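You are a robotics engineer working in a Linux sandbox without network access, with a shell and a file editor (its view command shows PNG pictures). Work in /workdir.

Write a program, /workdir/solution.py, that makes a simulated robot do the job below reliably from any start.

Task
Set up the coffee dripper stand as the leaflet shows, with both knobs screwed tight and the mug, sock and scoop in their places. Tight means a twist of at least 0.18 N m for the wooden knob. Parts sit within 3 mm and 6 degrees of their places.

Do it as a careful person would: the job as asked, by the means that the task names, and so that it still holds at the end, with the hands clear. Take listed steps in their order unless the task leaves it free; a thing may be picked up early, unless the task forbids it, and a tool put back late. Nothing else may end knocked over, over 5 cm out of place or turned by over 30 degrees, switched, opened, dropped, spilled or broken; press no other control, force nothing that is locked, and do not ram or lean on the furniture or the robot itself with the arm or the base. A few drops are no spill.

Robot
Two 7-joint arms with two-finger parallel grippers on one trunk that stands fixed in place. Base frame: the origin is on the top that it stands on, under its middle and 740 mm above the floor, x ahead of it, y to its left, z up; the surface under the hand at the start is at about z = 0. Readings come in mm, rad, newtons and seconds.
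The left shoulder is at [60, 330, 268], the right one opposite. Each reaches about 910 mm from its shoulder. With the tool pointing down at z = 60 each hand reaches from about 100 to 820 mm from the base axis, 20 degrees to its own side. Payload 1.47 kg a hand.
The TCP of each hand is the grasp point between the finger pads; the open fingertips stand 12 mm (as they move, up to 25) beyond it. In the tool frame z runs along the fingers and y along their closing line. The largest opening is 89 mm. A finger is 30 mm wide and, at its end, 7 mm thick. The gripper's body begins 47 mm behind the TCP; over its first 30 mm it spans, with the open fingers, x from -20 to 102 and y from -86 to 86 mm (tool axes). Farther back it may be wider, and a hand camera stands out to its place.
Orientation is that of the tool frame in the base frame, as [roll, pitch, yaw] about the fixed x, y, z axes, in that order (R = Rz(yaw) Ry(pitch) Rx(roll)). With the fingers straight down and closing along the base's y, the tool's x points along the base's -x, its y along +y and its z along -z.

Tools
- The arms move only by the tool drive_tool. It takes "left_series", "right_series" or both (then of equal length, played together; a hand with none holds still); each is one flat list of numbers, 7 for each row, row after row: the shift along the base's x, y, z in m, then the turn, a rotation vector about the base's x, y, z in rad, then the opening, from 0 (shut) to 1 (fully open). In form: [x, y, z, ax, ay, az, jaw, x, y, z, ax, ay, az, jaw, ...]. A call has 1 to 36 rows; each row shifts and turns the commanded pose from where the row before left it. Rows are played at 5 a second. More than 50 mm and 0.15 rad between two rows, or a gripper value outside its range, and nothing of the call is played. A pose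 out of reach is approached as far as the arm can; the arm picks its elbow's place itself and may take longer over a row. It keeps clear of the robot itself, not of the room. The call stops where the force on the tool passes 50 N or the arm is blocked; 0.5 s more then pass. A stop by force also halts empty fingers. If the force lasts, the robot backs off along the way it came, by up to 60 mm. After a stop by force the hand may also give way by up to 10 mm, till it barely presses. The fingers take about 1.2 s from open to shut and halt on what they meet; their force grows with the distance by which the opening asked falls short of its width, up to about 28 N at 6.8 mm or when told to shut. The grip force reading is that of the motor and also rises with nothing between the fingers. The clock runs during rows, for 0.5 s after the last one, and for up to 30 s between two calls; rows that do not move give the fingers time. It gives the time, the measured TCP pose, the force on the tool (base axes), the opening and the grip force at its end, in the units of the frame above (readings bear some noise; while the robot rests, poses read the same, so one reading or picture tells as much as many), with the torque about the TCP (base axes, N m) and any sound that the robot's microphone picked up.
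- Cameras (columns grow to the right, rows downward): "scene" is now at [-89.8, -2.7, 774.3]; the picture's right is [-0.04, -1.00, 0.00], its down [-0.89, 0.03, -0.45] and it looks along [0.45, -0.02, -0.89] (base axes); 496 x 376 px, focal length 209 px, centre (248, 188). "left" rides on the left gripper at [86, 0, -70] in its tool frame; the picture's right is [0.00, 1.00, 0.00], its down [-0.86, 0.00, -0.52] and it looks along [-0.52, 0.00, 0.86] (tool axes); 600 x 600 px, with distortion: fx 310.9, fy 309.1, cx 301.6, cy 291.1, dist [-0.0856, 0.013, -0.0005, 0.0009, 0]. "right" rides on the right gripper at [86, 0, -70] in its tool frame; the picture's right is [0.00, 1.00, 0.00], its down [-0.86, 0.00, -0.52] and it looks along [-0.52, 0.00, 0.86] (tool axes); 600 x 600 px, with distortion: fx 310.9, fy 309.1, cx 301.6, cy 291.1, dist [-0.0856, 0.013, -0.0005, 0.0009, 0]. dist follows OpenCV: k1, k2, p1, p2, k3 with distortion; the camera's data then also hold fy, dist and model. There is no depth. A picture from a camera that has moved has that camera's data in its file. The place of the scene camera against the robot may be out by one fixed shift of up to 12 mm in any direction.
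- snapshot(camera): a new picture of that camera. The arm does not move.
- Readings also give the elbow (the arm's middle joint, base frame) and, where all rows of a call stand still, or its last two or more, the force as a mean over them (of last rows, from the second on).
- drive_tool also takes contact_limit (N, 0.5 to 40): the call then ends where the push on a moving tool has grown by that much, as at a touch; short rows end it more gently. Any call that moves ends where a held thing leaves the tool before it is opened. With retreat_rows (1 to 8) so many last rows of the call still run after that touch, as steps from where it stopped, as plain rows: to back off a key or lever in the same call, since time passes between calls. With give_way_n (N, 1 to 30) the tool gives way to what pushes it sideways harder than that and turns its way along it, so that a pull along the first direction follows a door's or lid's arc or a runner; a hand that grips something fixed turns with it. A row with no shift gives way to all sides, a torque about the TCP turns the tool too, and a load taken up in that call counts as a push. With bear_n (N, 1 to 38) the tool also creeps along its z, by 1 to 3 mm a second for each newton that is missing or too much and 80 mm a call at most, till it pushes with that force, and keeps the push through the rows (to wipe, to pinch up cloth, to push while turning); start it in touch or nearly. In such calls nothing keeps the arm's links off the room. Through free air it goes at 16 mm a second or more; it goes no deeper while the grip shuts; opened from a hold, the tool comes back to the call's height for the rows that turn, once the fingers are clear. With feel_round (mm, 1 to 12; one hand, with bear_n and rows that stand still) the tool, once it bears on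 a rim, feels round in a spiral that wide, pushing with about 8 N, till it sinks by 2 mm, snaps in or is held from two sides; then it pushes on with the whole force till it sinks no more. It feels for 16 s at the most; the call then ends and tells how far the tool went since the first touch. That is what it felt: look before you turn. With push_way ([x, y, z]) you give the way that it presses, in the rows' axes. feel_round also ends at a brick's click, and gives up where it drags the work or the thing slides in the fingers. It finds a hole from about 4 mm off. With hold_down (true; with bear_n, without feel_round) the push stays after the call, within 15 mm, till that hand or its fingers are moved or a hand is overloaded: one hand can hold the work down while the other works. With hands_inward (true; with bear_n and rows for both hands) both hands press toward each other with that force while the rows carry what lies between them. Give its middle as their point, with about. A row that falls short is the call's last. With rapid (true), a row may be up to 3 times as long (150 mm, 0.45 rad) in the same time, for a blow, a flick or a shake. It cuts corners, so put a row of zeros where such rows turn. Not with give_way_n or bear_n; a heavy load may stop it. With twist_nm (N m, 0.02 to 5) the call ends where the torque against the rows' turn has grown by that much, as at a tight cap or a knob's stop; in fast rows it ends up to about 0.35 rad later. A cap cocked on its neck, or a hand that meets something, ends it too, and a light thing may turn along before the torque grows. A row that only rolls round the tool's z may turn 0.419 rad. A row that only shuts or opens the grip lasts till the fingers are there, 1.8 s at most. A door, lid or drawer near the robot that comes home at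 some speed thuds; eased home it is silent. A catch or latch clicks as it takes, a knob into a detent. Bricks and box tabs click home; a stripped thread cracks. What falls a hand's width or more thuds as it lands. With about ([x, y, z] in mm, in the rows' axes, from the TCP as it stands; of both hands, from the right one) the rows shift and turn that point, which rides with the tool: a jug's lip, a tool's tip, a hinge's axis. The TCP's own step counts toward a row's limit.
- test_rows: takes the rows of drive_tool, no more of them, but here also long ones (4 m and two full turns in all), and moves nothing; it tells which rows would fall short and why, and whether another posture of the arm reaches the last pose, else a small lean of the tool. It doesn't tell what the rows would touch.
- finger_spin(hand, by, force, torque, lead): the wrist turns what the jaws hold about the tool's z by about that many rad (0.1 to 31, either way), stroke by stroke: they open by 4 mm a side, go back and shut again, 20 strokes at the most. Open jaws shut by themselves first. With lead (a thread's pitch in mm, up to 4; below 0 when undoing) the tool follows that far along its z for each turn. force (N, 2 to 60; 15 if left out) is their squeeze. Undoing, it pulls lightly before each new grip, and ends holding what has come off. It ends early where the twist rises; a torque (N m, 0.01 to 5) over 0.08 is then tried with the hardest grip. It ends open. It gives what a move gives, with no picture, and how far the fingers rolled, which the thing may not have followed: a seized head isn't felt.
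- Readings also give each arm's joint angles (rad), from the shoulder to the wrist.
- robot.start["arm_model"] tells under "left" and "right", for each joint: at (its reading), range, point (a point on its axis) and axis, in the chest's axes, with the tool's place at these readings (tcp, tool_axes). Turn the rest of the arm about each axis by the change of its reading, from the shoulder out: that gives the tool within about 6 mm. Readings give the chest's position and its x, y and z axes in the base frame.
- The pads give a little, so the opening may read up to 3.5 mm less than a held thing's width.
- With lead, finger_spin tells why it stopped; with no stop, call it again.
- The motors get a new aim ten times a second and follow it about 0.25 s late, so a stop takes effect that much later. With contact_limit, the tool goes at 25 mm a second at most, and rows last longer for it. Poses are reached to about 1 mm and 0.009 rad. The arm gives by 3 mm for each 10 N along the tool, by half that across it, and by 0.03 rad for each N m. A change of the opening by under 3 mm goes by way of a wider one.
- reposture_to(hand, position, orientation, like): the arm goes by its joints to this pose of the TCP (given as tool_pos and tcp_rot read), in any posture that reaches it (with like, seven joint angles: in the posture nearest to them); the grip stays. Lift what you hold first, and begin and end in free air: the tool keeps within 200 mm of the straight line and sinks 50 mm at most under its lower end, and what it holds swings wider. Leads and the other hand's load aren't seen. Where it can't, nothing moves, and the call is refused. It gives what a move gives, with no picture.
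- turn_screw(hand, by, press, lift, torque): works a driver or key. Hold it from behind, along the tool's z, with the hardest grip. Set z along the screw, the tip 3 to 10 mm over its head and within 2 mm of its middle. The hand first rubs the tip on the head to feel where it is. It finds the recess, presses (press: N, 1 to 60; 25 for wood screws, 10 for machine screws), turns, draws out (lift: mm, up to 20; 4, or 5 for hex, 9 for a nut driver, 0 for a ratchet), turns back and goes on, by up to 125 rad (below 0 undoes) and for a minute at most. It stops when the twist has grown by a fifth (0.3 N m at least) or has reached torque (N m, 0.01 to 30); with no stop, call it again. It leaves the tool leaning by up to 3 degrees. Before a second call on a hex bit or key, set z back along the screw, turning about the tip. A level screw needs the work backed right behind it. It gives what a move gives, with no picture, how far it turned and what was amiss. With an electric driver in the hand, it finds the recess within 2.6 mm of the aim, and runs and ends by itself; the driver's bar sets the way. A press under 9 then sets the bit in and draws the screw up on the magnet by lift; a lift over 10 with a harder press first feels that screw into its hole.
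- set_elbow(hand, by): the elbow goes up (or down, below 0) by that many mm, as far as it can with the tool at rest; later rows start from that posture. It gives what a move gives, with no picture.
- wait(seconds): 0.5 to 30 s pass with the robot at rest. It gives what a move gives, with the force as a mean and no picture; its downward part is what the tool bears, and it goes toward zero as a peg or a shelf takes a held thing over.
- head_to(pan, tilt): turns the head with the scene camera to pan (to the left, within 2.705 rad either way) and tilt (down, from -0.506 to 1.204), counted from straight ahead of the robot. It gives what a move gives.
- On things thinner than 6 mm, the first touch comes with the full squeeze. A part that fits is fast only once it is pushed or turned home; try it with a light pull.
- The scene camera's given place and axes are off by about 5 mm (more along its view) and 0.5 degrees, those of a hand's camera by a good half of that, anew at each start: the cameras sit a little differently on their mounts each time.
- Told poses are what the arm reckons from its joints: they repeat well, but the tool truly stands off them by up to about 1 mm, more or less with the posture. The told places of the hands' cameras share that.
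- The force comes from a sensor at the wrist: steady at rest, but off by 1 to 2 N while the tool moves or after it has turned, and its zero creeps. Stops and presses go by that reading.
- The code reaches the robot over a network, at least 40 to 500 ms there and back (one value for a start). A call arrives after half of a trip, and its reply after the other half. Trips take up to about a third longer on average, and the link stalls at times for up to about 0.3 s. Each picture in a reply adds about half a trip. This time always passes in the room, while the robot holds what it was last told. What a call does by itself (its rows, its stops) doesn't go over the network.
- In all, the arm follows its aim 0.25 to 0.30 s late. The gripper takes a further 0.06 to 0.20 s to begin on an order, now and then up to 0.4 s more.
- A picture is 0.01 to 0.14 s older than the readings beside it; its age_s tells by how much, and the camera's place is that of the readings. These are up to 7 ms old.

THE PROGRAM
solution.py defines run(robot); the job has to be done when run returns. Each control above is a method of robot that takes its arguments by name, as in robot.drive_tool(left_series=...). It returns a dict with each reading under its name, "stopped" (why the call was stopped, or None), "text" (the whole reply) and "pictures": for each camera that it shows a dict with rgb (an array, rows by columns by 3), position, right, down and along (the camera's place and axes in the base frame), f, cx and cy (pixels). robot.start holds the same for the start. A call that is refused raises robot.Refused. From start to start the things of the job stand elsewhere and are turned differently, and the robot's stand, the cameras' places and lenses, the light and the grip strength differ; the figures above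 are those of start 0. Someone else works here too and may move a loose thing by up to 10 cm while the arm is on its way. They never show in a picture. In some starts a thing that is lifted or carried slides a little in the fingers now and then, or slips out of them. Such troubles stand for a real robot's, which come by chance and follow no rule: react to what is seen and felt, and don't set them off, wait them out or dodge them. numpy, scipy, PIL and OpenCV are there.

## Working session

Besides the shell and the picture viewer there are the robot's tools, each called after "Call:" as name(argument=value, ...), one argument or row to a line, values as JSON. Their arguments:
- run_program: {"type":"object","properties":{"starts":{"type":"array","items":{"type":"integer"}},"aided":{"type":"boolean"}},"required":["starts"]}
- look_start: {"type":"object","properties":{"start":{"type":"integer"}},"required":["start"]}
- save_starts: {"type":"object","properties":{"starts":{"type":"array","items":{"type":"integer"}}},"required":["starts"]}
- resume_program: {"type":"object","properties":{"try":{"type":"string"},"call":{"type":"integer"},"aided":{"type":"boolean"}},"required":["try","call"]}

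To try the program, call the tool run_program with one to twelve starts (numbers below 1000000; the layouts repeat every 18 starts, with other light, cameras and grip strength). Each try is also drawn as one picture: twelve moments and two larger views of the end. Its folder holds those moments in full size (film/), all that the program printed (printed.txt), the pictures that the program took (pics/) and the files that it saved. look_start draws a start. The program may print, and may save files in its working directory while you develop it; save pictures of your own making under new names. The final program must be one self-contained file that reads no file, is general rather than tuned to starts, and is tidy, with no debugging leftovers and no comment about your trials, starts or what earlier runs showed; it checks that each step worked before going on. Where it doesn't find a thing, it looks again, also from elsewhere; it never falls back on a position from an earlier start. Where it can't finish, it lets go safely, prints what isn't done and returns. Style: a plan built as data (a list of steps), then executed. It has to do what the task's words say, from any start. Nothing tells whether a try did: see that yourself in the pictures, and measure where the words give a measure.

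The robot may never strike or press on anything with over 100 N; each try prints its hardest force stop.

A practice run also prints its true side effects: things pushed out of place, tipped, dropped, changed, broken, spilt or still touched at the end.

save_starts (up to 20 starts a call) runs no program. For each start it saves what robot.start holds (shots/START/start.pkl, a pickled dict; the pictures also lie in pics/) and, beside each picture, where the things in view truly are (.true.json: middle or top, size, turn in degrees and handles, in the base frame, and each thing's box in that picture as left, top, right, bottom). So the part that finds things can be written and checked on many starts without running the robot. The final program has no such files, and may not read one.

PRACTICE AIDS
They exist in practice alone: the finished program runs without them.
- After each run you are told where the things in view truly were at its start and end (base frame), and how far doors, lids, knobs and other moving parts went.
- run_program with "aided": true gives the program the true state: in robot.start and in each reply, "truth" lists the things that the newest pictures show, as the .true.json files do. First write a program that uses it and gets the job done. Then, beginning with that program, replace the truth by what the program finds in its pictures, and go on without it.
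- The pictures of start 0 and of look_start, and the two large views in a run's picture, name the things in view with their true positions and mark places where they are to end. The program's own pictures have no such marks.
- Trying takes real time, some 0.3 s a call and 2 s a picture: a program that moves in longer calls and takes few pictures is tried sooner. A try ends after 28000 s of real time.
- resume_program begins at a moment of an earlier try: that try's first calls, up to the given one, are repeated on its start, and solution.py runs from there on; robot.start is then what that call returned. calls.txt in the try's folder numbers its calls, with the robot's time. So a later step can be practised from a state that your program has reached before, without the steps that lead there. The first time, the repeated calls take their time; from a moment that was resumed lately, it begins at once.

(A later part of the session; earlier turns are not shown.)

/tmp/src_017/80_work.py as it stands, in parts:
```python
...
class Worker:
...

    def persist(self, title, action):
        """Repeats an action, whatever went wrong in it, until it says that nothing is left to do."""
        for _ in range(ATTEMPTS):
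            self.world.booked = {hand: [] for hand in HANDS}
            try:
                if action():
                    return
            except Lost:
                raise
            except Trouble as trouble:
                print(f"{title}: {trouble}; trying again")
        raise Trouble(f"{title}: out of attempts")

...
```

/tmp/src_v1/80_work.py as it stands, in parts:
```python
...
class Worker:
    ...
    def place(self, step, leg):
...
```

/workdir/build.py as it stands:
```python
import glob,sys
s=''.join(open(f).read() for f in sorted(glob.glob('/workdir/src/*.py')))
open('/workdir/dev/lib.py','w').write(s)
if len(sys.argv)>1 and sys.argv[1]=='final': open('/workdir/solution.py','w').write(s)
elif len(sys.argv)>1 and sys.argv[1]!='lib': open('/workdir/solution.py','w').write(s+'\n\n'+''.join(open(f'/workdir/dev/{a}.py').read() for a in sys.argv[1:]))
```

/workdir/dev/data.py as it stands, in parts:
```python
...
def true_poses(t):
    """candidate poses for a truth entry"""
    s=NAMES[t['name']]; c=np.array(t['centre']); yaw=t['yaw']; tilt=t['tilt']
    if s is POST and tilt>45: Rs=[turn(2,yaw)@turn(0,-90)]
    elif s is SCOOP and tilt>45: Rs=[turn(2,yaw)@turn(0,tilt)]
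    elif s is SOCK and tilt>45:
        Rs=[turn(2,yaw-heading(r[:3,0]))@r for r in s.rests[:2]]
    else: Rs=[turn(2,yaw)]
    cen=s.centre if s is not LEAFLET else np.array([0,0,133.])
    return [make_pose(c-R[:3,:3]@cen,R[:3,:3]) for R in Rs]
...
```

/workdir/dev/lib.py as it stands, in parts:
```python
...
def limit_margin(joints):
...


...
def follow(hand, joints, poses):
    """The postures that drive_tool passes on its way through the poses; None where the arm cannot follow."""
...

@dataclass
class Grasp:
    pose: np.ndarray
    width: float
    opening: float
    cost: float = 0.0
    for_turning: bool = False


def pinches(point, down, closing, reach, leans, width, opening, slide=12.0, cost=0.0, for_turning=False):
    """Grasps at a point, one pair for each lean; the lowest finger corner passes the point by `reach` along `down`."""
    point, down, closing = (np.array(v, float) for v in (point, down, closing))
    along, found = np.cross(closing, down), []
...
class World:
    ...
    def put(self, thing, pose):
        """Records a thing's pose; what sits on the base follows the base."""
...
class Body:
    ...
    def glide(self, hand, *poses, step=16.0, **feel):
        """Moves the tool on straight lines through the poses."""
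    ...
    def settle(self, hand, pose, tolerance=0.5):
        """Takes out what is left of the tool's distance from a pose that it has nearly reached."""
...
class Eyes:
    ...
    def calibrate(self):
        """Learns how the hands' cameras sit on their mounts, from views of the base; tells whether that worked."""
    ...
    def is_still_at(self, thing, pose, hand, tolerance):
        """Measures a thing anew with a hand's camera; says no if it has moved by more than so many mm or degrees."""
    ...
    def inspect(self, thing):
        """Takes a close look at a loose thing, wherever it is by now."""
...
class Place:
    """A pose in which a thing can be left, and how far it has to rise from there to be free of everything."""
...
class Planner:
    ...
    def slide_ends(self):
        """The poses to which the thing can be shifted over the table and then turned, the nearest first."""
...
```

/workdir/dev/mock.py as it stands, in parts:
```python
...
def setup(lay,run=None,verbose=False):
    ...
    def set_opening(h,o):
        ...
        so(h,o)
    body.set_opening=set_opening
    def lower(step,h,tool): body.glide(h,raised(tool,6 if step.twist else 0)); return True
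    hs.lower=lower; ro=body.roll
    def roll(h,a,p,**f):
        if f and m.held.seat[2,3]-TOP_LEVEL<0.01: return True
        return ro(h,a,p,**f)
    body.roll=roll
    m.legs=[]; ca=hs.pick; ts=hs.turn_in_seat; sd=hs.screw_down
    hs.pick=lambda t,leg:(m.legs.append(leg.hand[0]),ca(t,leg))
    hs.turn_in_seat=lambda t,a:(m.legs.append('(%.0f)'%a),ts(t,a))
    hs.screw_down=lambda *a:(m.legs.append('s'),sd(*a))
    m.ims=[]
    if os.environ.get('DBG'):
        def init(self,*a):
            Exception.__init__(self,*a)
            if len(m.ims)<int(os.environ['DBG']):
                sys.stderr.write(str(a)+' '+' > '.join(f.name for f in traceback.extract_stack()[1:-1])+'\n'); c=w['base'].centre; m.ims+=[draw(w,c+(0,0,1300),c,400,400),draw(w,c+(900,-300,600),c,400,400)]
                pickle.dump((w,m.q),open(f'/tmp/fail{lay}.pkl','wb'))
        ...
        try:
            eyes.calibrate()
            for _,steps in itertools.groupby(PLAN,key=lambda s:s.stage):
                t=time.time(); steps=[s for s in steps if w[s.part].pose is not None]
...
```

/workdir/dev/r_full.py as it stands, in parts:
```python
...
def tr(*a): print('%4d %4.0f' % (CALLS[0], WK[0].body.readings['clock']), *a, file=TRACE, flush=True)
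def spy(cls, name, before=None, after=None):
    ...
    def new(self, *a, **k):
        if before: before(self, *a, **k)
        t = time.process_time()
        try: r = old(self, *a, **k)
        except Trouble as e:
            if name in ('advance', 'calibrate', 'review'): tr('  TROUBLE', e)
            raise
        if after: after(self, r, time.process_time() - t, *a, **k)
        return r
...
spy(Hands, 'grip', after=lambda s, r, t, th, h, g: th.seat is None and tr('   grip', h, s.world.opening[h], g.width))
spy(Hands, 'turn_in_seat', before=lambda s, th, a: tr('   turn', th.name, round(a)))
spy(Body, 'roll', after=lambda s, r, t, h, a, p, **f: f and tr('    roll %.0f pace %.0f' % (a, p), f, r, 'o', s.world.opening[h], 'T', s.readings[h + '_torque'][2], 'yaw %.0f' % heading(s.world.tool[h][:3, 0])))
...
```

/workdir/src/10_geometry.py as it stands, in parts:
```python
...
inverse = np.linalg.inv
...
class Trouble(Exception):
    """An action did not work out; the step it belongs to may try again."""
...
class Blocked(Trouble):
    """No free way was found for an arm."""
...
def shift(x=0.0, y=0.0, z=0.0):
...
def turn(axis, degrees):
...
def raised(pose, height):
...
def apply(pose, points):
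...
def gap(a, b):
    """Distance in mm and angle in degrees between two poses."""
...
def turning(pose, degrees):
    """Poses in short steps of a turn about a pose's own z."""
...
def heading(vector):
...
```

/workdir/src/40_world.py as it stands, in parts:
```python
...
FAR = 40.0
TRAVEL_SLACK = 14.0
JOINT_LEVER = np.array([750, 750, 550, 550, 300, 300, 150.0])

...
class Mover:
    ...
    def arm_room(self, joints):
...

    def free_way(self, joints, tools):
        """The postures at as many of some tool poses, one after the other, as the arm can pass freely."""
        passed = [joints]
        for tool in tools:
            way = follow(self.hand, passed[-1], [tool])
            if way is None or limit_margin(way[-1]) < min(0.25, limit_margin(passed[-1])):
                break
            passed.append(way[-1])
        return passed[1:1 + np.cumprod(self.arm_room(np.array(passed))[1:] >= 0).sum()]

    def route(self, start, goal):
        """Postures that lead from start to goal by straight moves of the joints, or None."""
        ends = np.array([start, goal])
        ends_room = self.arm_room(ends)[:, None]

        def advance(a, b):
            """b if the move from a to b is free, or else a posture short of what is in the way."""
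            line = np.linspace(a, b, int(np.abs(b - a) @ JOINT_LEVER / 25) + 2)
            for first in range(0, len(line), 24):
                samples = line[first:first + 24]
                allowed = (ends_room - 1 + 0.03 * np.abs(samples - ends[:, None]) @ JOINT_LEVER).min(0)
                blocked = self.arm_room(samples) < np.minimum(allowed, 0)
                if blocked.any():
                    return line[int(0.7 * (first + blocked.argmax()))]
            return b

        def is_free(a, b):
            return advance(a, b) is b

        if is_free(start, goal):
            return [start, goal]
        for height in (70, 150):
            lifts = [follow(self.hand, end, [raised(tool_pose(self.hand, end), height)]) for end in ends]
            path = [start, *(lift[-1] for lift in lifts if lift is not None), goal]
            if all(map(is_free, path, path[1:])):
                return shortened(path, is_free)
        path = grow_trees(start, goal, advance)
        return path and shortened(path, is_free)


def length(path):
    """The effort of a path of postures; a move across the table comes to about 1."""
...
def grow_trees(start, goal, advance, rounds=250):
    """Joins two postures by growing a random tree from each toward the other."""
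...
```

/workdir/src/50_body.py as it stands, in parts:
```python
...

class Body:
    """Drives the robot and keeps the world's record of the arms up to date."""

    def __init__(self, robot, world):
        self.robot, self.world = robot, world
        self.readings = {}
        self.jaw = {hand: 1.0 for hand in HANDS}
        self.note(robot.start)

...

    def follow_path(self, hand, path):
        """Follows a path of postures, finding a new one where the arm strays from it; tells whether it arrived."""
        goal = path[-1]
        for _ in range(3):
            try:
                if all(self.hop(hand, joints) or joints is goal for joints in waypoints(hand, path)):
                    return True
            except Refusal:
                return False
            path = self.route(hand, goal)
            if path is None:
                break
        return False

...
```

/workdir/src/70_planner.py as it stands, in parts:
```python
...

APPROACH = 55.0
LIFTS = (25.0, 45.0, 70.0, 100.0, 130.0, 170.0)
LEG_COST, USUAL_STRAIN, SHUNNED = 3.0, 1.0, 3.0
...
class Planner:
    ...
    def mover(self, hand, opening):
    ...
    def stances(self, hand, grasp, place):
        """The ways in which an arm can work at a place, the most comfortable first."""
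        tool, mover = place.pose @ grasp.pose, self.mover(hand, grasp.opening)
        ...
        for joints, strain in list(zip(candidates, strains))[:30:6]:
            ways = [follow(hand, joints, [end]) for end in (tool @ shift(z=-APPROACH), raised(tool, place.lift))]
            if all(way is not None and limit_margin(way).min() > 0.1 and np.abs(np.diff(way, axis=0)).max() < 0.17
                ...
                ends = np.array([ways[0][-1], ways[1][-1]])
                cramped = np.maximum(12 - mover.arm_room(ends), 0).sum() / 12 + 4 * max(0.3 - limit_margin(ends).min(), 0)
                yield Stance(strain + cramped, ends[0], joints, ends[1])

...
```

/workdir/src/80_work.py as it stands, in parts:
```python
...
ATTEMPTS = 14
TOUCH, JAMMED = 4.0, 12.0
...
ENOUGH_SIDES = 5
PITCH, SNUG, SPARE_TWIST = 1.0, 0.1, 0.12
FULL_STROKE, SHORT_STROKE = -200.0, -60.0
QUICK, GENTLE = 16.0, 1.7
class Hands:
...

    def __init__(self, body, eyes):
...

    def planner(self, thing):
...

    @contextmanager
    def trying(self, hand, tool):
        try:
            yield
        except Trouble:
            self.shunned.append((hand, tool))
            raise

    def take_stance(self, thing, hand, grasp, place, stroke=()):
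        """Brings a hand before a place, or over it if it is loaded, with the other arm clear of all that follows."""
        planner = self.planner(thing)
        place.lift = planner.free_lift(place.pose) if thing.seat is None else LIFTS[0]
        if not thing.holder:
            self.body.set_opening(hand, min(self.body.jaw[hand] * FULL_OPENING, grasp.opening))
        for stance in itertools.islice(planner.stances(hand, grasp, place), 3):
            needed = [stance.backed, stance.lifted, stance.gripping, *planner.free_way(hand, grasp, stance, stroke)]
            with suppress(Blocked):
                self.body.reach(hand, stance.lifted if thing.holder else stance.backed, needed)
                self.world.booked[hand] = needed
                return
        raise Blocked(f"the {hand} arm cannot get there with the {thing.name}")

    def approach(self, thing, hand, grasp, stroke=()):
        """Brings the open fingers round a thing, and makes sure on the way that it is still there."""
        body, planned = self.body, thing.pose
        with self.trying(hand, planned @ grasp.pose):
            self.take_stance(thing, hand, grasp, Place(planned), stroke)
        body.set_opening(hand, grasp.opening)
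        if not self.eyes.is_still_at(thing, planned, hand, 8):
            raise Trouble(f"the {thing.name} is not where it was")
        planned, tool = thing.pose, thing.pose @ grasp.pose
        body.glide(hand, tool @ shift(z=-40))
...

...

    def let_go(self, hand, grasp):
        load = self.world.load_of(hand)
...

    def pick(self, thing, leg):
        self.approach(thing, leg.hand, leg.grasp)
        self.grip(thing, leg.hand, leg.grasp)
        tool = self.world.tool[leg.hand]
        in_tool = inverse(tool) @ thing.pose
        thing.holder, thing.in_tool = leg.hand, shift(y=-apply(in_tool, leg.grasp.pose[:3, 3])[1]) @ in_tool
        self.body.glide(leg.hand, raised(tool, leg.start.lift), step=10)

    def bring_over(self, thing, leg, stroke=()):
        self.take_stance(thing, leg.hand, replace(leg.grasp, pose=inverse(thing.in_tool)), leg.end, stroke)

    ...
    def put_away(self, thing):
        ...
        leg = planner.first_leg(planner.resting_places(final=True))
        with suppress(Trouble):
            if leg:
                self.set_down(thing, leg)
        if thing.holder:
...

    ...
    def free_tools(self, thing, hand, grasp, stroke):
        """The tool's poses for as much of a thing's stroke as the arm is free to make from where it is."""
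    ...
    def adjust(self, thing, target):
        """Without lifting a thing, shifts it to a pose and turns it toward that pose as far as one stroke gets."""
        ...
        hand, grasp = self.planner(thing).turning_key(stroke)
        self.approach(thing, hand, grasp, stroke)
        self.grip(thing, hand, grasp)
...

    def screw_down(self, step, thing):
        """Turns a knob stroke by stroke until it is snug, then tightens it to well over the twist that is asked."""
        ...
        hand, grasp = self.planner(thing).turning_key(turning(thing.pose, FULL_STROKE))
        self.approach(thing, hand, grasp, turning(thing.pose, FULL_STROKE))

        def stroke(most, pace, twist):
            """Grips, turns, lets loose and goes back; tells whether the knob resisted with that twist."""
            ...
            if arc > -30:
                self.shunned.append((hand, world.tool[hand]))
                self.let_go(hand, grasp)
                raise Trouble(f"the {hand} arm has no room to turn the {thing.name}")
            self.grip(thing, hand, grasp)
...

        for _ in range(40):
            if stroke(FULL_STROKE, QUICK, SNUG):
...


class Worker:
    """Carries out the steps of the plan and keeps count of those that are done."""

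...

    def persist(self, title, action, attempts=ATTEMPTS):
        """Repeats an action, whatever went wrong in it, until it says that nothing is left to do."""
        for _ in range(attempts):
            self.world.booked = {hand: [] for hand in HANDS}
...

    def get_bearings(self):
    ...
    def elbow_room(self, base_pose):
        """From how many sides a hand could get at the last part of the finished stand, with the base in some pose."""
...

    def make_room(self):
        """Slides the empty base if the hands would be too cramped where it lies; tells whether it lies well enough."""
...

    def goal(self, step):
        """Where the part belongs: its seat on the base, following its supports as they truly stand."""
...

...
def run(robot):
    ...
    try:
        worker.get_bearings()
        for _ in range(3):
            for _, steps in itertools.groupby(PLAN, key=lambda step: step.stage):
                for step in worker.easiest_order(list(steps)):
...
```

```bash
cd /workdir; cat > dev/ed.py <<'E'
def sub(f,a,b):
    p='/workdir/'+(f if '/' in f else 'src/'+f); s=open(p).read(); assert s.count(a)==1,(f,a,s.count(a)); open(p,'w').write(s.replace(a,b))
def cut(f,a,b,new=''):
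    p='/workdir/'+(f if '/' in f else 'src/'+f); s=open(p).read(); assert s.count(a)==1,(f,a,s.count(a)); i=s.index(a); j=s.index(b,i+1); open(p,'w').write(s[:i]+new+s[j:])
E
python3 - <<'E'
import sys; sys.path.insert(0,'dev')
from ed import *
f='80_work.py'
cut(f,'    def approach(','    def let_go(','''    @contextmanager
    def fingers_round(self, thing, hand, grasp, stroke=()):
        """Brings the open fingers round a thing, if it is still there; unless they end holding it, they draw back."""
        body, planned = self.body, thing.pose
        with self.trying(hand, planned @ grasp.pose):
            self.take_stance(thing, hand, grasp, Place(planned), stroke)
        body.set_opening(hand, grasp.opening)
        if not self.eyes.is_still_at(thing, planned, hand, 8):
            raise Trouble(f"the {thing.name} is not where it was")
        planned, tool = thing.pose, thing.pose @ grasp.pose
        body.glide(hand, tool @ shift(z=-40))
        body.settle(hand, tool @ shift(z=-40), 0.8)
        try:
            if body.glide(hand, tool, contact_limit=TOUCH):
                body.glide(hand, self.world.tool[hand] @ shift(z=-1.5))
            if thing.seat is None and not self.eyes.is_still_at(thing, planned, hand, 5):
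                raise Trouble(f"the {thing.name} is not where it was")
            with self.trying(hand, tool):
                if gap(self.world.tool[hand], tool)[0] > 4.5:
                    raise Trouble(f"the fingers met something on their way to the {thing.name}")
                yield
        finally:
            if not thing.holder:
                self.let_go(hand, grasp)

    def grip(self, thing, hand, grasp):
        self.body.set_opening(hand, 0)
        if abs(self.world.opening[hand] - grasp.width) > 4.5:
            raise Trouble(f"the fingers did not close on the {thing.name} as they should")

''')
cut(f,'    def pick(','    def bring_over(','''    def pick(self, thing, leg):
        with self.fingers_round(thing, leg.hand, leg.grasp):
            self.grip(thing, leg.hand, leg.grasp)
            in_tool = inverse(self.world.tool[leg.hand]) @ thing.pose
            thing.holder, thing.in_tool = leg.hand, shift(y=-apply(in_tool, leg.grasp.pose[:3, 3])[1]) @ in_tool
        self.body.glide(leg.hand, raised(self.world.tool[leg.hand], leg.start.lift), step=10)

''')
cut(f,'        self.approach(thing, hand, grasp, stroke)','    def screw_down(','''        with self.fingers_round(thing, hand, grasp, stroke):
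            self.grip(thing, hand, grasp)
            in_tool = inverse(self.world.tool[hand]) @ thing.pose
            tools = self.free_tools(thing, hand, grasp, [thing.pose @ inverse(before) @ pose for pose in stroke])
            jammed = self.body.glide(hand, *tools, step=6, contact_limit=JAMMED)
            self.world.put(thing, self.world.tool[hand] @ in_tool)
            if jammed or len(tools) < 2:
                raise Trouble(f"the {thing.name} cannot be moved that way")

''')
sub(f,'''        self.approach(thing, hand, grasp, turning(thing.pose, FULL_STROKE))
''','')
sub(f,'''                self.shunned.append((hand, world.tool[hand]))
                self.let_go(hand, grasp)
                raise Trouble(f"the {hand} arm has no room''','''                raise Trouble(f"the {hand} arm has no room''')
cut(f,'        for _ in range(40):','class Worker:','''        with self.fingers_round(thing, hand, grasp, turning(thing.pose, FULL_STROKE)):
            for _ in range(40):
                if stroke(FULL_STROKE, QUICK, SNUG):
                    if stroke(SHORT_STROKE, GENTLE, step.twist + spare):
                        return
                    spare = max(0.7 * spare, 0.02)
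            raise Trouble(f"the {thing.name} does not get tight")


''')
cut(f,'    def make_room(','    def goal(','''    def roomier_place(self, base):
        """A pose to slide the base to, if the hands would be too cramped where it lies."""
        best, most = None, self.elbow_room(base.pose) + 1
        for pose in self.hands.planner(base).slide_ends()[:120] if most < ENOUGH_SIDES else ():
            sides = self.elbow_room(pose)
            if sides > most:
                best, most = pose, sides
            if most > ENOUGH_SIDES:
                break
        return best

    def make_room(self):
        """Slides the base, while it is still empty, to where the hands will get at all of its seats."""
        base = self.world["base"]
        for _ in range(4):
            target = self.roomier_place(base)
            if target is None:
                break
            with suppress(Trouble):
                self.hands.adjust(base, target)
            self.persist("looking at the base", lambda: self.eyes.inspect(base))

''')
sub(f,'''        with suppress(Trouble):
            self.persist("making room round the base", self.make_room, attempts=5)
''','')
sub(f,'action, attempts=ATTEMPTS):','action):'); sub(f,'range(attempts)','range(ATTEMPTS)')
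sub(f,'''        worker.get_bearings()
''','''        worker.get_bearings()
        worker.make_room()
''')
sub('dev/mock.py','ts=hs.turn_in_seat','ts=hs.adjust')
sub('dev/mock.py',"hs.turn_in_seat=lambda t,a:(m.legs.append('(%.0f)'%a),ts(t,a))","hs.adjust=lambda t,a:(m.legs.append('(%.0f %.0f)'%gap(t.pose,a)),ts(t,a))")
sub('dev/mock.py',"            eyes.calibrate()\n","            eyes.calibrate(); t=time.time(); wk.make_room(); out.append(f\"base:{''.join(m.legs)}{wk.elbow_room(w['base'].pose)}/{time.time()-t:.0f}s\")\n")
sub('dev/logged.py',"spy(Hands, 'turn_in_seat', before=lambda s, th, a: tr('   turn', th.name, round(a)))","spy(Hands, 'adjust', before=lambda s, th, a: tr('   adjust', th.name, np.round(gap(th.pose, a), 1)))")
sub('dev/logged.py',"('advance', 'calibrate', 'review')","('advance', 'calibrate', 'review', 'adjust')")
E
python3 build.py; cd dev; export OMP_NUM_THREADS=1 OPENBLAS_NUM_THREADS=1; (timeout 570 python3 mock.py 5 7 9 1 2 3 > /tmp/mA.txt 2>&1 &); timeout 570 python3 mock.py 8 10 11 12 13 14 15 16 17 > /tmp/mB.txt 2>&1; cat /tmp/mA.txt /tmp/mB.txt
```

```text
5  base:(35 75)6/20s mug:r/14h/20s post A:r/11h/13s post B:l/20h/24s top:r/21h/7s knob A:ls/13h/11s knob B:ls/14h/6s sock:l/16h/9s scoop:l(0 135)(0 43)/27h/19s | sim 735 cpu 154
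7  base:(0 125)7/38s mug:r/13h/27s post A:l/16h/35s post B:l/13h/27s top:l/13h/11s knob A:rs/21h/71s knob B:ls/18h/8s sock:l/18h/12s scoop:l(0 120)/24h/15s | sim 696 cpu 253
9  base:6/3s mug:l/10h/9s post A:/14h/49s14['no way was found to carry the post A'] FAIL left post into its socket: out of attempts <module>>carry_out>persist | sim 75 cpu 66
8  base:6/2s mug:l/18h/16s post A:l/11h/12s post B:l/15h/4s top:l/10h/4s knob A:ls/13h/10s knob B:ls/11h/5s sock:l/13h/10s scoop:l(0 150)(0 59)/22h/17s | sim 641 cpu 95
10  base:7/2s mug:l/14h/26s post A:l/19h/23s post B:l/12h/9s top:l/7h/3s knob A:ls/14h/11s knob B:ls/15h/12s sock:r/16h/7s scoop:l(0 150)(0 37)/29h/26s | sim 660 cpu 137
11  base:4/1s mug:l/17h/22s post B:l/12h/10s post A:l/12h/5s top:l/15h/4s knob A:ls/15h/9s knob B:ls/14h/6s sock:r/20h/16s scoop:l(0 90)/21h/20s FAIL cannot follow <module>>carry_out>persist><lambda>>advance><lambda>>adjust>__exit__>fingers_round>let_go>glide>play>call>drive_tool | sim 660 cpu 117
12  base:7/1s mug:r/13h/21s post A:l/16h/23s post B:l/14h/67s top:l/14h/8s knob A:lls/13h/18s1['the left arm cannot get there with the knob A'] knob B:rs/14h/13s sock:l/13h/9s scoop:l(0 135)(0 22)/26h/44s FAIL cannot follow <module>>carry_out>persist><lambda>>advance><lambda>>adjust>__exit__>fingers_round>let_go>glide>play>call>drive_tool | sim 638 cpu 215Traceback (most recent call last):
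  File "<stdin>", line 102, in <module>
  File "/workdir/dev/ed.py", line 2, in sub
    p='/workdir/'+(f if '/' in f else 'src/'+f); s=open(p).read(); assert s.count(a)==1,(f,a,s.count(a)); open(p,'w').write(s.replace(a,b))
                                                                          ^^^^^^^^^^^^^
AssertionError: ('dev/logged.py', "spy(Hands, 'turn_in_seat', before=lambda s, th, a: tr('   turn', th.name, round(a)))", 0)
```

```bash
cd /workdir; grep -n "turn_in\|adjust\|'advance', 'cal" dev/logged.py; python3 - <<'E'
import sys; sys.path.insert(0,'dev')
from ed import *
cut('40_world.py','    def free_way(','    def route(','''    def straight_way(self, joints, pose):
        """The posture in which the arm ends a straight move of the tool, if that is free and smooth."""
        way = follow(self.hand, joints, [pose])
        smooth = way is not None and limit_margin(way).min() > 0.1 and np.abs(np.diff(way, axis=0)).max() < 0.17
        return way[-1] if smooth and self.arm_room(way[1:]).min() >= 0 else None

    def free_way(self, joints, tools):
        """The postures at as many of some tool poses, in a row, as the arm can pass and still draw back from."""
        passed = [joints]
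        for tool in tools:
            way = follow(self.hand, passed[-1], [tool])
            if way is None or limit_margin(way[-1]) < min(0.25, limit_margin(passed[-1])):
                break
            passed.append(way[-1])
        count = np.cumprod(self.arm_room(np.array(passed))[1:] >= 0).sum()
        while count and self.straight_way(passed[count], tools[count - 1] @ shift(z=-APPROACH)) is None:
            count -= 1
        return passed[1:1 + count]

''')
sub('40_world.py','TRAVEL_SLACK = 14.0\n','TRAVEL_SLACK, APPROACH = 14.0, 55.0\n')
sub('70_planner.py','APPROACH = 55.0\n','')
cut('70_planner.py','            ways = [follow(hand','                cramped =','''            ends = [mover.straight_way(joints, end) for end in (tool @ shift(z=-APPROACH), raised(tool, place.lift))]
            if all(end is not None for end in ends):
                ends = np.array(ends)
''')
E
python3 build.py; cd dev; export OMP_NUM_THREADS=1 OPENBLAS_NUM_THREADS=1; python3 diag.py 9,1 9,2 1,1 1,2 | cut -c1-420
```

```text
-- 9 post A [199.   8.  10.] base [376.  59.  11.] -160.0 grasps 192 of 200
src   ................................................1111x2..001111x3..001111x1x001121....010111xx200................................................................................................ | ................................................110000..11000010..111100000110000....11111100011................................................................................................ 25.0
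g0    .xxx0000..xxxx0000.x.xxx000..xxxx0000.x.x.x000...1101000..11100000.x.110100..01000000.x....101.....10010.....00000......001...1100000............xxxxx00..xxxxxx00.x.xxxxx0..xxxxxx00.x.x.xxx0.. | ....................................................xx00......xx00......xx0....xxxx00......xx0.....10000.....10000......000...1100000............0000000..00000000.x.100000..00000000.x.1.0000.. 45.0
-- 9 post B [151. -41.  10.] base [376.  59.  11.] -160.0 grasps 192 of 200
src   ..............................................................................................00................................................................................................ | ..............................................................................................11................................................................................................ 130.0
g0    .................................................xxxxx11..xxxx2x11.x.xxxxx1..xxxxxx00.x.x.x221....230000....220000....24000..xx220000......000...xxx0000..xxxx0000.x.xxx000..xxxx0000.x.x.x000.. | .................................................x110000..xx020000.x.x11000..xx010000.x.x.1000....220001....210000....22x10..33110000......111...1001000..01000000.x.111100..00000000.x.2.1101.. 45.0
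-- 1 post A [ 291. -104.   10.] base [221. 163.  11.] -123.0 grasps 192 of 200
src   ................................................0000000.000000x00.000000000000011x11.00000000001................................................................................................ | ................................................1111000.111111000.111111110111111000.11111111011................................................................................................ 25.0
g0    .1011100..01000100.x.201000..02000000.x.x.2000.....................................................00000.....10000......110...2100000............0000000..00000000...000000..00000000.x.x.0000.. | ...................................................................................................20000.....000xx......000...31000xx............0000000..00000000...000000..00000000.x.x.0000.. 45.0
-- 1 post B [128. -25.  10.] base [221. 163.  11.] -123.0 grasps 192 of 200
src   ........................................................00..........1......00..........0......00................................................................................................ | ........................................................11..........1......11..........1......11................................................................................................ 130.0
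g0    .................................................xxxxxx5..xxxxxxxx.x.xxxxxx..xxxxxx22.x.x.xxxx.......210.....2.100.......3......10000............0000000..00000000.x.000000..00000000.x.1.0000.. | .................................................2222300..22222100.x.322310..22221200.x.x.2331.......110.....3.100.......1......211x0............0000000..00000000.x.000000..00000000.x.1.0000.. 45.0
```

View /workdir/pics/m.png

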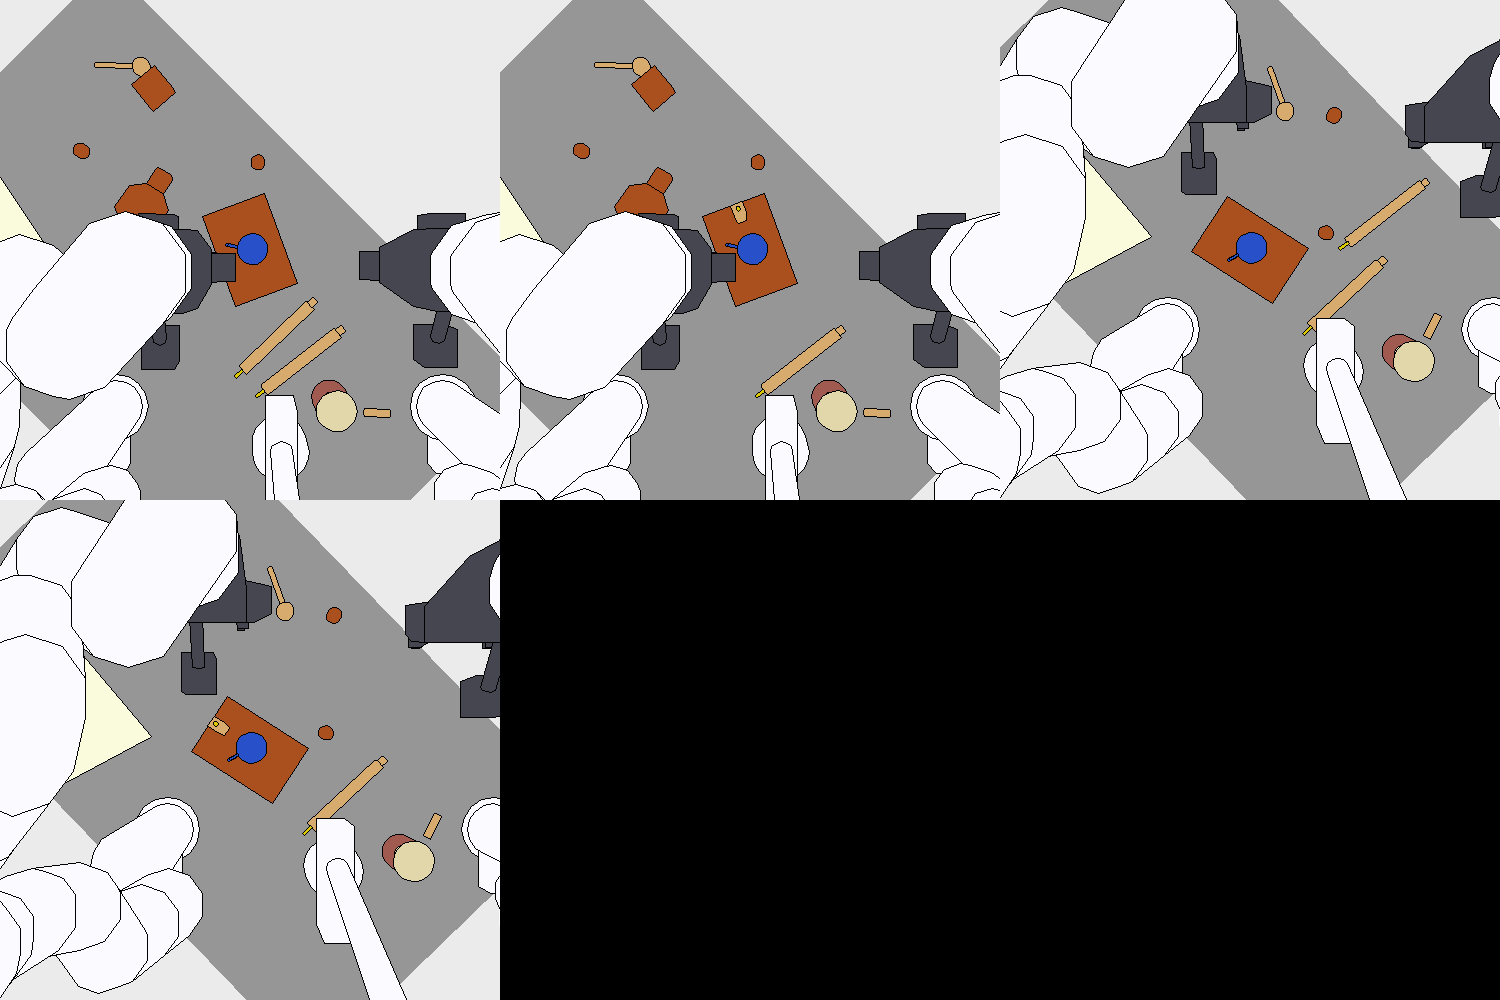

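```bash
cd /workdir; grep -n "spy(Hands" dev/logged.py | cut -c1-120; python3 - <<'E'
import sys; sys.path.insert(0,'dev')
from ed import *
sub('dev/data.py','Rs=[turn(2,yaw)@turn(0,-90)]','Rs=[turn(2,yaw+90-heading(s.rests[0][:3,2]))@s.rests[0]]')
E
cd dev; export OMP_NUM_THREADS=1 OPENBLAS_NUM_THREADS=1; (timeout 570 python3 mock.py 9 1 2 11 > /tmp/mA.txt 2>&1 &); timeout 570 python3 -m cProfile -o /tmp/prof mock.py 12 > /tmp/mB.txt 2>&1; cat /tmp/mA.txt /tmp/mB.txt; python3 -c "
import pstats; pstats.Stats('/tmp/prof').sort_stats('cumtime').print_stats(40)" | cut -c1-150 | tail -45
```

```text
9  base:6/3s mug:l/10h/8s post B:r/12h/17s post A:lr/17h/10s top:l/8h/4s knob A:ls/10h/14s knob B:ls/9h/8s sock:l/17h/10s scoop:l(0 75)/32h/34s | sim 639 cpu 118
12  base:7/3s mug:r/13h/31s post A:l/14h/31s post B:l/14h/74s top:l/14h/7s knob A:lls/13h/25s1['the left arm cannot get there with the knob A'] knob B:rs/14h/15s sock:l/13h/12s scoop:l(0 135)(0 22)/23h/26s | sim 643 cpu 244
   List reduced from 2500 to 40 due to restriction <40>

   ncalls  tottime  percall  cumtime  percall filename:lineno(function)
    404/1    0.009    0.000  244.924  244.924 {built-in method builtins.exec}
        1    0.002    0.002  244.924  244.924 mock.py:1(<module>)
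       12    0.000    0.000  214.673   17.889 /workdir/dev/lib.py:2222(persist)
        8    0.000    0.000  207.338   25.917 /workdir/dev/lib.py:2325(carry_out)
       13    0.000    0.000  207.338   15.949 /workdir/dev/lib.py:2327(<lambda>)
       13    0.000    0.000  207.337   15.949 /workdir/dev/lib.py:2329(advance)
       48    0.015    0.000  202.334    4.215 /workdir/dev/lib.py:1628(look)
        9    0.001    0.000  172.912   19.212 /workdir/dev/lib.py:2347(carry)
       14    0.000    0.000  163.881   11.706 /workdir/dev/lib.py:1633(look_round)
    28261    6.698    0.000  147.590    0.005 /workdir/dev/lib.py:768(arm_room)
    69982   36.312    0.001  144.670    0.002 /workdir/dev/lib.py:746(room)
        8    0.001    0.000  142.495   17.812 /workdir/dev/lib.py:2362(fit_in)
        8    0.000    0.000  138.434   17.304 /workdir/dev/lib.py:1786(measure_load)
       82    0.004    0.000  128.221    1.564 /workdir/dev/lib.py:978(travel)
      133    0.005    0.000  128.058    0.963 /workdir/dev/lib.py:975(route)
      133    0.018    0.000  127.631    0.960 /workdir/dev/lib.py:811(route)
    20491    1.577    0.000  121.904    0.006 /workdir/dev/lib.py:816(advance)
       71    0.767    0.011  110.423    1.555 /workdir/dev/lib.py:852(grow_trees)
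    18692    0.276    0.000  109.376    0.006 /workdir/dev/lib.py:857(grow)
       74    1.364    0.018   82.298    1.112 /workdir/dev/lib.py:1578(viewpoints)
   134580   45.833    0.000   45.833    0.000 {built-in method scipy.spatial._distance_pybind.cdist_euclidean}
  3998319   35.689    0.000   35.689    0.000 {method 'reduce' of 'numpy.ufunc' objects}
   504778   14.061    0.000   35.382    0.000 /workdir/dev/lib.py:166(distance)
     1318    0.295    0.000   28.585    0.022 /workdir/dev/lib.py:777(ranked_postures)
       13    0.000    0.000   24.280    1.868 /workdir/dev/lib.py:1762(inspect)
    85879    0.903    0.000   23.781    0.000 /workdir/dev/lib.py:483(distance)
     7089    1.928    0.000   23.622    0.003 /workdir/dev/lib.py:1563(hidden_share)
    13203    0.108    0.000   23.370    0.002 /workdir/dev/lib.py:764(hand_room)
       20    0.001    0.000   21.851    1.093 /workdir/dev/lib.py:2392(check)
     1799    0.007    0.000   15.499    0.009 /workdir/dev/lib.py:827(is_free)
        6    0.002    0.000   15.308    2.551 /workdir/dev/lib.py:2305(easiest_order)
       25    0.002    0.000   14.354    0.574 /workdir/dev/lib.py:2293(next_leg)
        1    0.000    0.000   14.178   14.178 /workdir/dev/lib.py:1699(calibrate)
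   102816    2.079    0.000   13.622    0.000 /workdir/dev/lib.py:1557(viewing_pose)
       62    0.016    0.000   12.936    0.209 /workdir/dev/lib.py:877(shortened)
       25    0.008    0.000   12.548    0.502 /workdir/dev/lib.py:1894(first_leg)
       21    0.002    0.000   12.227    0.582 /workdir/dev/lib.py:2061(take_stance)
   435638    0.548    0.000   11.529    0.000 {method 'min' of 'numpy.ndarray' objects}
```

```bash
cd /workdir; cat /tmp/mA.txt; grep -n "spy(" dev/logged.py | cut -c1-100; python3 - <<'E'
import sys; sys.path.insert(0,'dev')
from ed import *
sub('40_world.py','''    def route(self, start, goal):
        """Postures that lead from start to goal by straight moves of the joints, or None."""''','''    def route(self, start, goal, winding=True):
        """Postures that lead from start to goal by straight moves of the joints, or None; winding ways take long to find."""''')
sub('40_world.py','path = grow_trees(start, goal, advance)','path = grow_trees(start, goal, advance) if winding else None')
cut('50_body.py','    def route(','    def follow_path(','''    def route(self, hand, goal, winding=True):
        return self.mover(hand, slack=TRAVEL_SLACK).route(self.world.joints[hand], goal, winding)

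    def travel(self, options):
        """Goes through free air to the cheapest of some (cost, hand, posture), the way counted in; gives the hand."""
        queue = [Trip(hand, goal, cost, cost + length([self.world.joints[hand], goal])) for cost, hand, goal in options]
        patience = 6
        while queue and patience:
            trip = min(queue, key=lambda trip: trip.total)
            if trip.path:
                if self.follow_path(trip.hand, trip.path):
                    return trip.hand
                queue, patience = [replace(other, path=None) for other in queue if other is not trip], patience - 1
                continue
            trip.path = self.route(trip.hand, trip.goal, trip.winding)
            if trip.path:
                trip.total = trip.cost + length(trip.path)
            elif not trip.winding:
                trip.total, trip.winding = trip.total + 1.2, True
            else:
                queue, patience = [other for other in queue if other is not trip], patience - 1
                queue = queue if patience else [other for other in queue if other.path]
                patience = patience or bool(queue)
        raise Blocked("there is no free way for the arm")

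''')
sub('50_body.py','''class Body:''','''@dataclass
class Trip:
    """A posture that an arm might go to, what it costs without and with the way there, and that way once it is known."""
    hand: str
    goal: np.ndarray
    cost: float
    total: float
    path: list = None
    winding: bool = False


class Body:''')
E
grep -n "def travel" -A28 src/50_body.py
```

```text
9  base:6/3s mug:l/10h/8s post B:r/12h/17s post A:lr/17h/10s top:l/8h/4s knob A:ls/10h/14s knob B:ls/9h/8s sock:l/17h/10s scoop:l(0 75)/32h/34s | sim 639 cpu 118
99:    def travel(self, options):
100-        """Goes through free air to the cheapest of some (cost, hand, posture), the way counted in; gives the hand."""
101-        queue = [Trip(hand, goal, cost, cost + length([self.world.joints[hand], goal])) for cost, hand, goal in options]
102-        patience = 6
103-        while queue and patience:
104-            trip = min(queue, key=lambda trip: trip.total)
105-            if trip.path:
106-                if self.follow_path(trip.hand, trip.path):
107-                    return trip.hand
108-                queue, patience = [replace(other, path=None) for other in queue if other is not trip], patience - 1
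109-                continue
110-            trip.path = self.route(trip.hand, trip.goal, trip.winding)
111-            if trip.path:
112-                trip.total = trip.cost + length(trip.path)
113-            elif not trip.winding:
114-                trip.total, trip.winding = trip.total + 1.2, True
115-            else:
116-                queue, patience = [other for other in queue if other is not trip], patience - 1
117-                queue = queue if patience else [other for other in queue if other.path]
118-                patience = patience or bool(queue)
119-        raise Blocked("there is no free way for the arm")
120-
121-    def follow_path(self, hand, path):
122-        """Follows a path of postures, finding a new one where the arm strays from it; tells whether it arrived."""
123-        goal = path[-1]
124-        for _ in range(3):
125-            try:
126-                if all(self.hop(hand, joints) or joints is goal for joints in waypoints(hand, path)):
127-                    return True
```

```bash
cd /workdir; ls; wc -l src/*; cat dev/r_full.py; cat dev/logged.py; cat /tmp/mA.txt | tail -30; ps aux | grep python | head
```

```text
build.py
dev
k0.py
lay.py
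mont.py
pics
runs
shots
solution.py
src
start0
   228 src/10_geometry.py
   173 src/20_arm.py
   222 src/30_parts.py
   267 src/40_world.py
   191 src/50_body.py
   132 src/60_views.py
   160 src/62_search.py
   182 src/64_fit.py
   254 src/66_eyes.py
   193 src/70_planner.py
   469 src/80_work.py
  2471 total
TRACE = open('trace.txt', 'w'); WK = []
def tr(*a): print('%4d %4.0f' % (CALLS[0], WK[0].body.readings['clock']), *a, file=TRACE, flush=True)
def spy(cls, name, before=None, after=None):
    old = getattr(cls, name)
    def new(self, *a, **k):
        if before: before(self, *a, **k)
        t = time.process_time()
        try: r = old(self, *a, **k)
        except Trouble as e:
            if name in ('advance', 'calibrate', 'review'): tr('  TROUBLE', e)
            raise
        if after: after(self, r, time.process_time() - t, *a, **k)
        return r
    setattr(cls, name, new)
def stepof(thing): return next((s for s in PLAN if s.part == thing.name), None)
def mis(thing):
    try: return np.round(WK[0].misfit(stepof(thing)), 1)
    except Exception: return ''
KIND = {'dripper base': BASE, 'dripper post': POST, 'dripper top': TOP, 'enamel mug': MUG, 'cotton coffee sock': SOCK, 'coffee scoop': SCOOP, 'wooden knob': KNOB}
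def truth_of(thing):
    items = [t for l in LOG[-3:][::-1] for t in l['truth'] or [] if KIND.get(t['name']) is thing.shape]
    if not items or thing.pose is None: return ''
    t = min(items, key=lambda t: round(norm(np.array(t['centre']) - thing.centre) / 15))
    return 'belief %s %.0f/%.0f true %s %.0f/%.0f' % (thing.centre.round(1), heading(thing.pose[:3, 0]), tilt_of(thing.pose), t['centre'], t['yaw'], t['tilt'])
def sup(s): return '%.2f/%d' % (s.share, s.count)
spy(Worker, '__init__', after=lambda s, r, t, *a: WK.append(s))
spy(Worker, 'advance', before=lambda s, st: tr('==', st.title))
spy(Worker, 'review', before=lambda s: tr('== review'))
spy(Worker, 'next_leg', after=lambda s, r, t, st, th: tr('  leg', th.name, r and (r.hand, r.end.final, round(r.cost, 1)), 'cpu %.0f' % t))
spy(Worker, 'check', after=lambda s, r, t, st, v: tr('  checked', st.part, st in s.done, mis(s.world[st.part])))
spy(Eyes, 'measure_on_stand', after=lambda s, r, t, th, v, *a: tr('   on stand', th.name, len(v), sup(r), mis(th), truth_of(th)))
spy(Eyes, 'measure_loose', after=lambda s, r, t, th, v, *a: tr('   loose', th.name, len(v), sup(r), truth_of(th)))
spy(Eyes, 'is_still_at', after=lambda s, r, t, th, p, *a: tr('   still', th.name, r, np.round(gap(th.pose, p), 1), truth_of(th)))
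spy(Eyes, 'find_again', before=lambda s, th, *a: tr('   FIND AGAIN', th.name))
spy(Hands, 'lower', after=lambda s, r, t, st, h, tool: tr('   lower', r, difference(tool, s.world.tool[h])[:3].round(1)))
spy(Hands, 'grip', after=lambda s, r, t, th, h, g: th.seat is None and tr('   grip', h, s.world.opening[h], g.width))
spy(Hands, 'turn_in_seat', before=lambda s, th, a: tr('   turn', th.name, round(a)))
spy(Body, 'roll', after=lambda s, r, t, h, a, p, **f: f and tr('    roll %.0f pace %.0f' % (a, p), f, r, 'o', s.world.opening[h], 'T', s.readings[h + '_torque'][2], 'yaw %.0f' % heading(s.world.tool[h][:3, 0])))
spy(Body, 'travel', after=lambda s, r, t, o: t > 6 and tr('   slow travel', r, 'cpu %.0f' % t))
def verdict():
    """Errors against the true base, from the newest truth."""
    seen = {}
    for l in LOG[-12:]:
        for t in l['truth'] or []: seen[t['name'], round(t['centre'][0] / 40), round(t['centre'][1] / 40)] = t
    bases = [t for t in seen.values() if t['name'] == 'dripper base']
    if not bases: return
    B = on_table(*bases[-1]['centre'][:2], bases[-1]['yaw']); out = []
    for st in PLAN:
        th = WK[0].world[st.part]; c = apply(B @ st.seat, th.shape.centre)
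        items = [t for t in seen.values() if KIND.get(t['name']) is th.shape]
        if not items: out.append(st.part + ' ?'); continue
        t = min(items, key=lambda t: norm(t['centre'] - c))
        out.append('%s %s t%.0f' % (st.part, np.int_(np.round(t['centre'] - c)), t['tilt']) + (' y%.0f' % wrap(t['yaw'] - heading((B @ st.seat)[:3, 0])) if st.askew else ''))
    print('VERDICT', '; '.join(out)); tr('VERDICT', '; '.join(out))
real_run = run
def run(robot):
    try: real_run(robot)
    except Exception: traceback.print_exc()
    print('cpu %.0f pics %d' % (time.process_time(), len(LOG))); verdict(); save_log()
import pickle, time, traceback, sys
np.set_printoptions(precision=2, suppress=True, linewidth=170)
LOG, BELIEF, CALLS = [], {}, [0]
def belief(body):
    w = body.world
    return dict(table=w.table, mounts={k: v.copy() for k, v in EYES[0].mounts.items()} if EYES else None, jaw=dict(body.jaw),
                things={t.name: (t.pose, t.holder, t.in_tool, t.seat) for t in w.things})
EYES = []
_eyes_init = Eyes.__init__
def _init(self, body): _eyes_init(self, body); EYES[:] = [self]
Eyes.__init__ = _init
_call = Body.call
def _counted(self, control, **arguments):
    f, names = sys._getframe(1), []
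    while f and len(names) < 12: names.append(f.f_code.co_name); f = f.f_back
    BELIEF[CALLS[0]] = dict(belief(self), next=(control, arguments), stack=names, state={k: v for k, v in self.readings.items() if k not in ("pictures", "arm_model", "truth")})
    CALLS[0] += 1
    reply = _call(self, control, **arguments)
    for line in reply["text"].split("\n"):
        if any(word in line for word in ("leant", "sound", "heard", "thud", "left the")): print("   !!", CALLS[0], control, line[:150])
    if control == "snapshot":
        camera = arguments["camera"]
        pic = dict(reply["pictures"][camera]); pic["rgb"] = cv2.imencode(".png", np.asarray(pic["rgb"]))[1]
        LOG.append(dict(BELIEF[CALLS[0] - 1], call=CALLS[0], cam=camera, pic=pic, truth=reply.get("truth"), tag=''))
    return reply
Body.call = _counted
def save_log(): pickle.dump(LOG, open('log.pkl', 'wb')); pickle.dump(BELIEF, open('belief.pkl', 'wb'))
def show(w):
    print('  ', '; '.join('%s %s' % (t.name, None if t.pose is None else '%s %.0f %.0f' % (t.centre.round(), heading(t.pose[:3, 0]), tilt_of(t.pose))) for t in w.things))
def restore(robot, b, call=0):
    w = World(); w.table = b['table']; CALLS[0] = call
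    for t in w.things: t.pose, t.holder, t.in_tool, t.seat = b['things'][t.name]
    robot.start = {**b['state'], **robot.start}
    body = Body(robot, w); eyes = Eyes(body); eyes.mounts.update(b['mounts'])
    body.jaw = b.get('jaw') or {h: 0.0 if w.load_of(h) else w.opening[h] / FULL_OPENING for h in HANDS}
    return w, body, eyes
9  base:6/3s mug:l/10h/8s post B:r/12h/17s post A:lr/17h/10s top:l/8h/4s knob A:ls/10h/14s knob B:ls/9h/8s sock:l/17h/10s scoop:l(0 75)/32h/34s | sim 639 cpu 118
agent     5491  0.0  0.0   7696  3240 ?        S    13:15   0:00 timeout 570 python3 mock.py 9 1 2 11
agent     5541  0.0  0.0   4320  2640 ?        S    13:21   0:00 grep python
```

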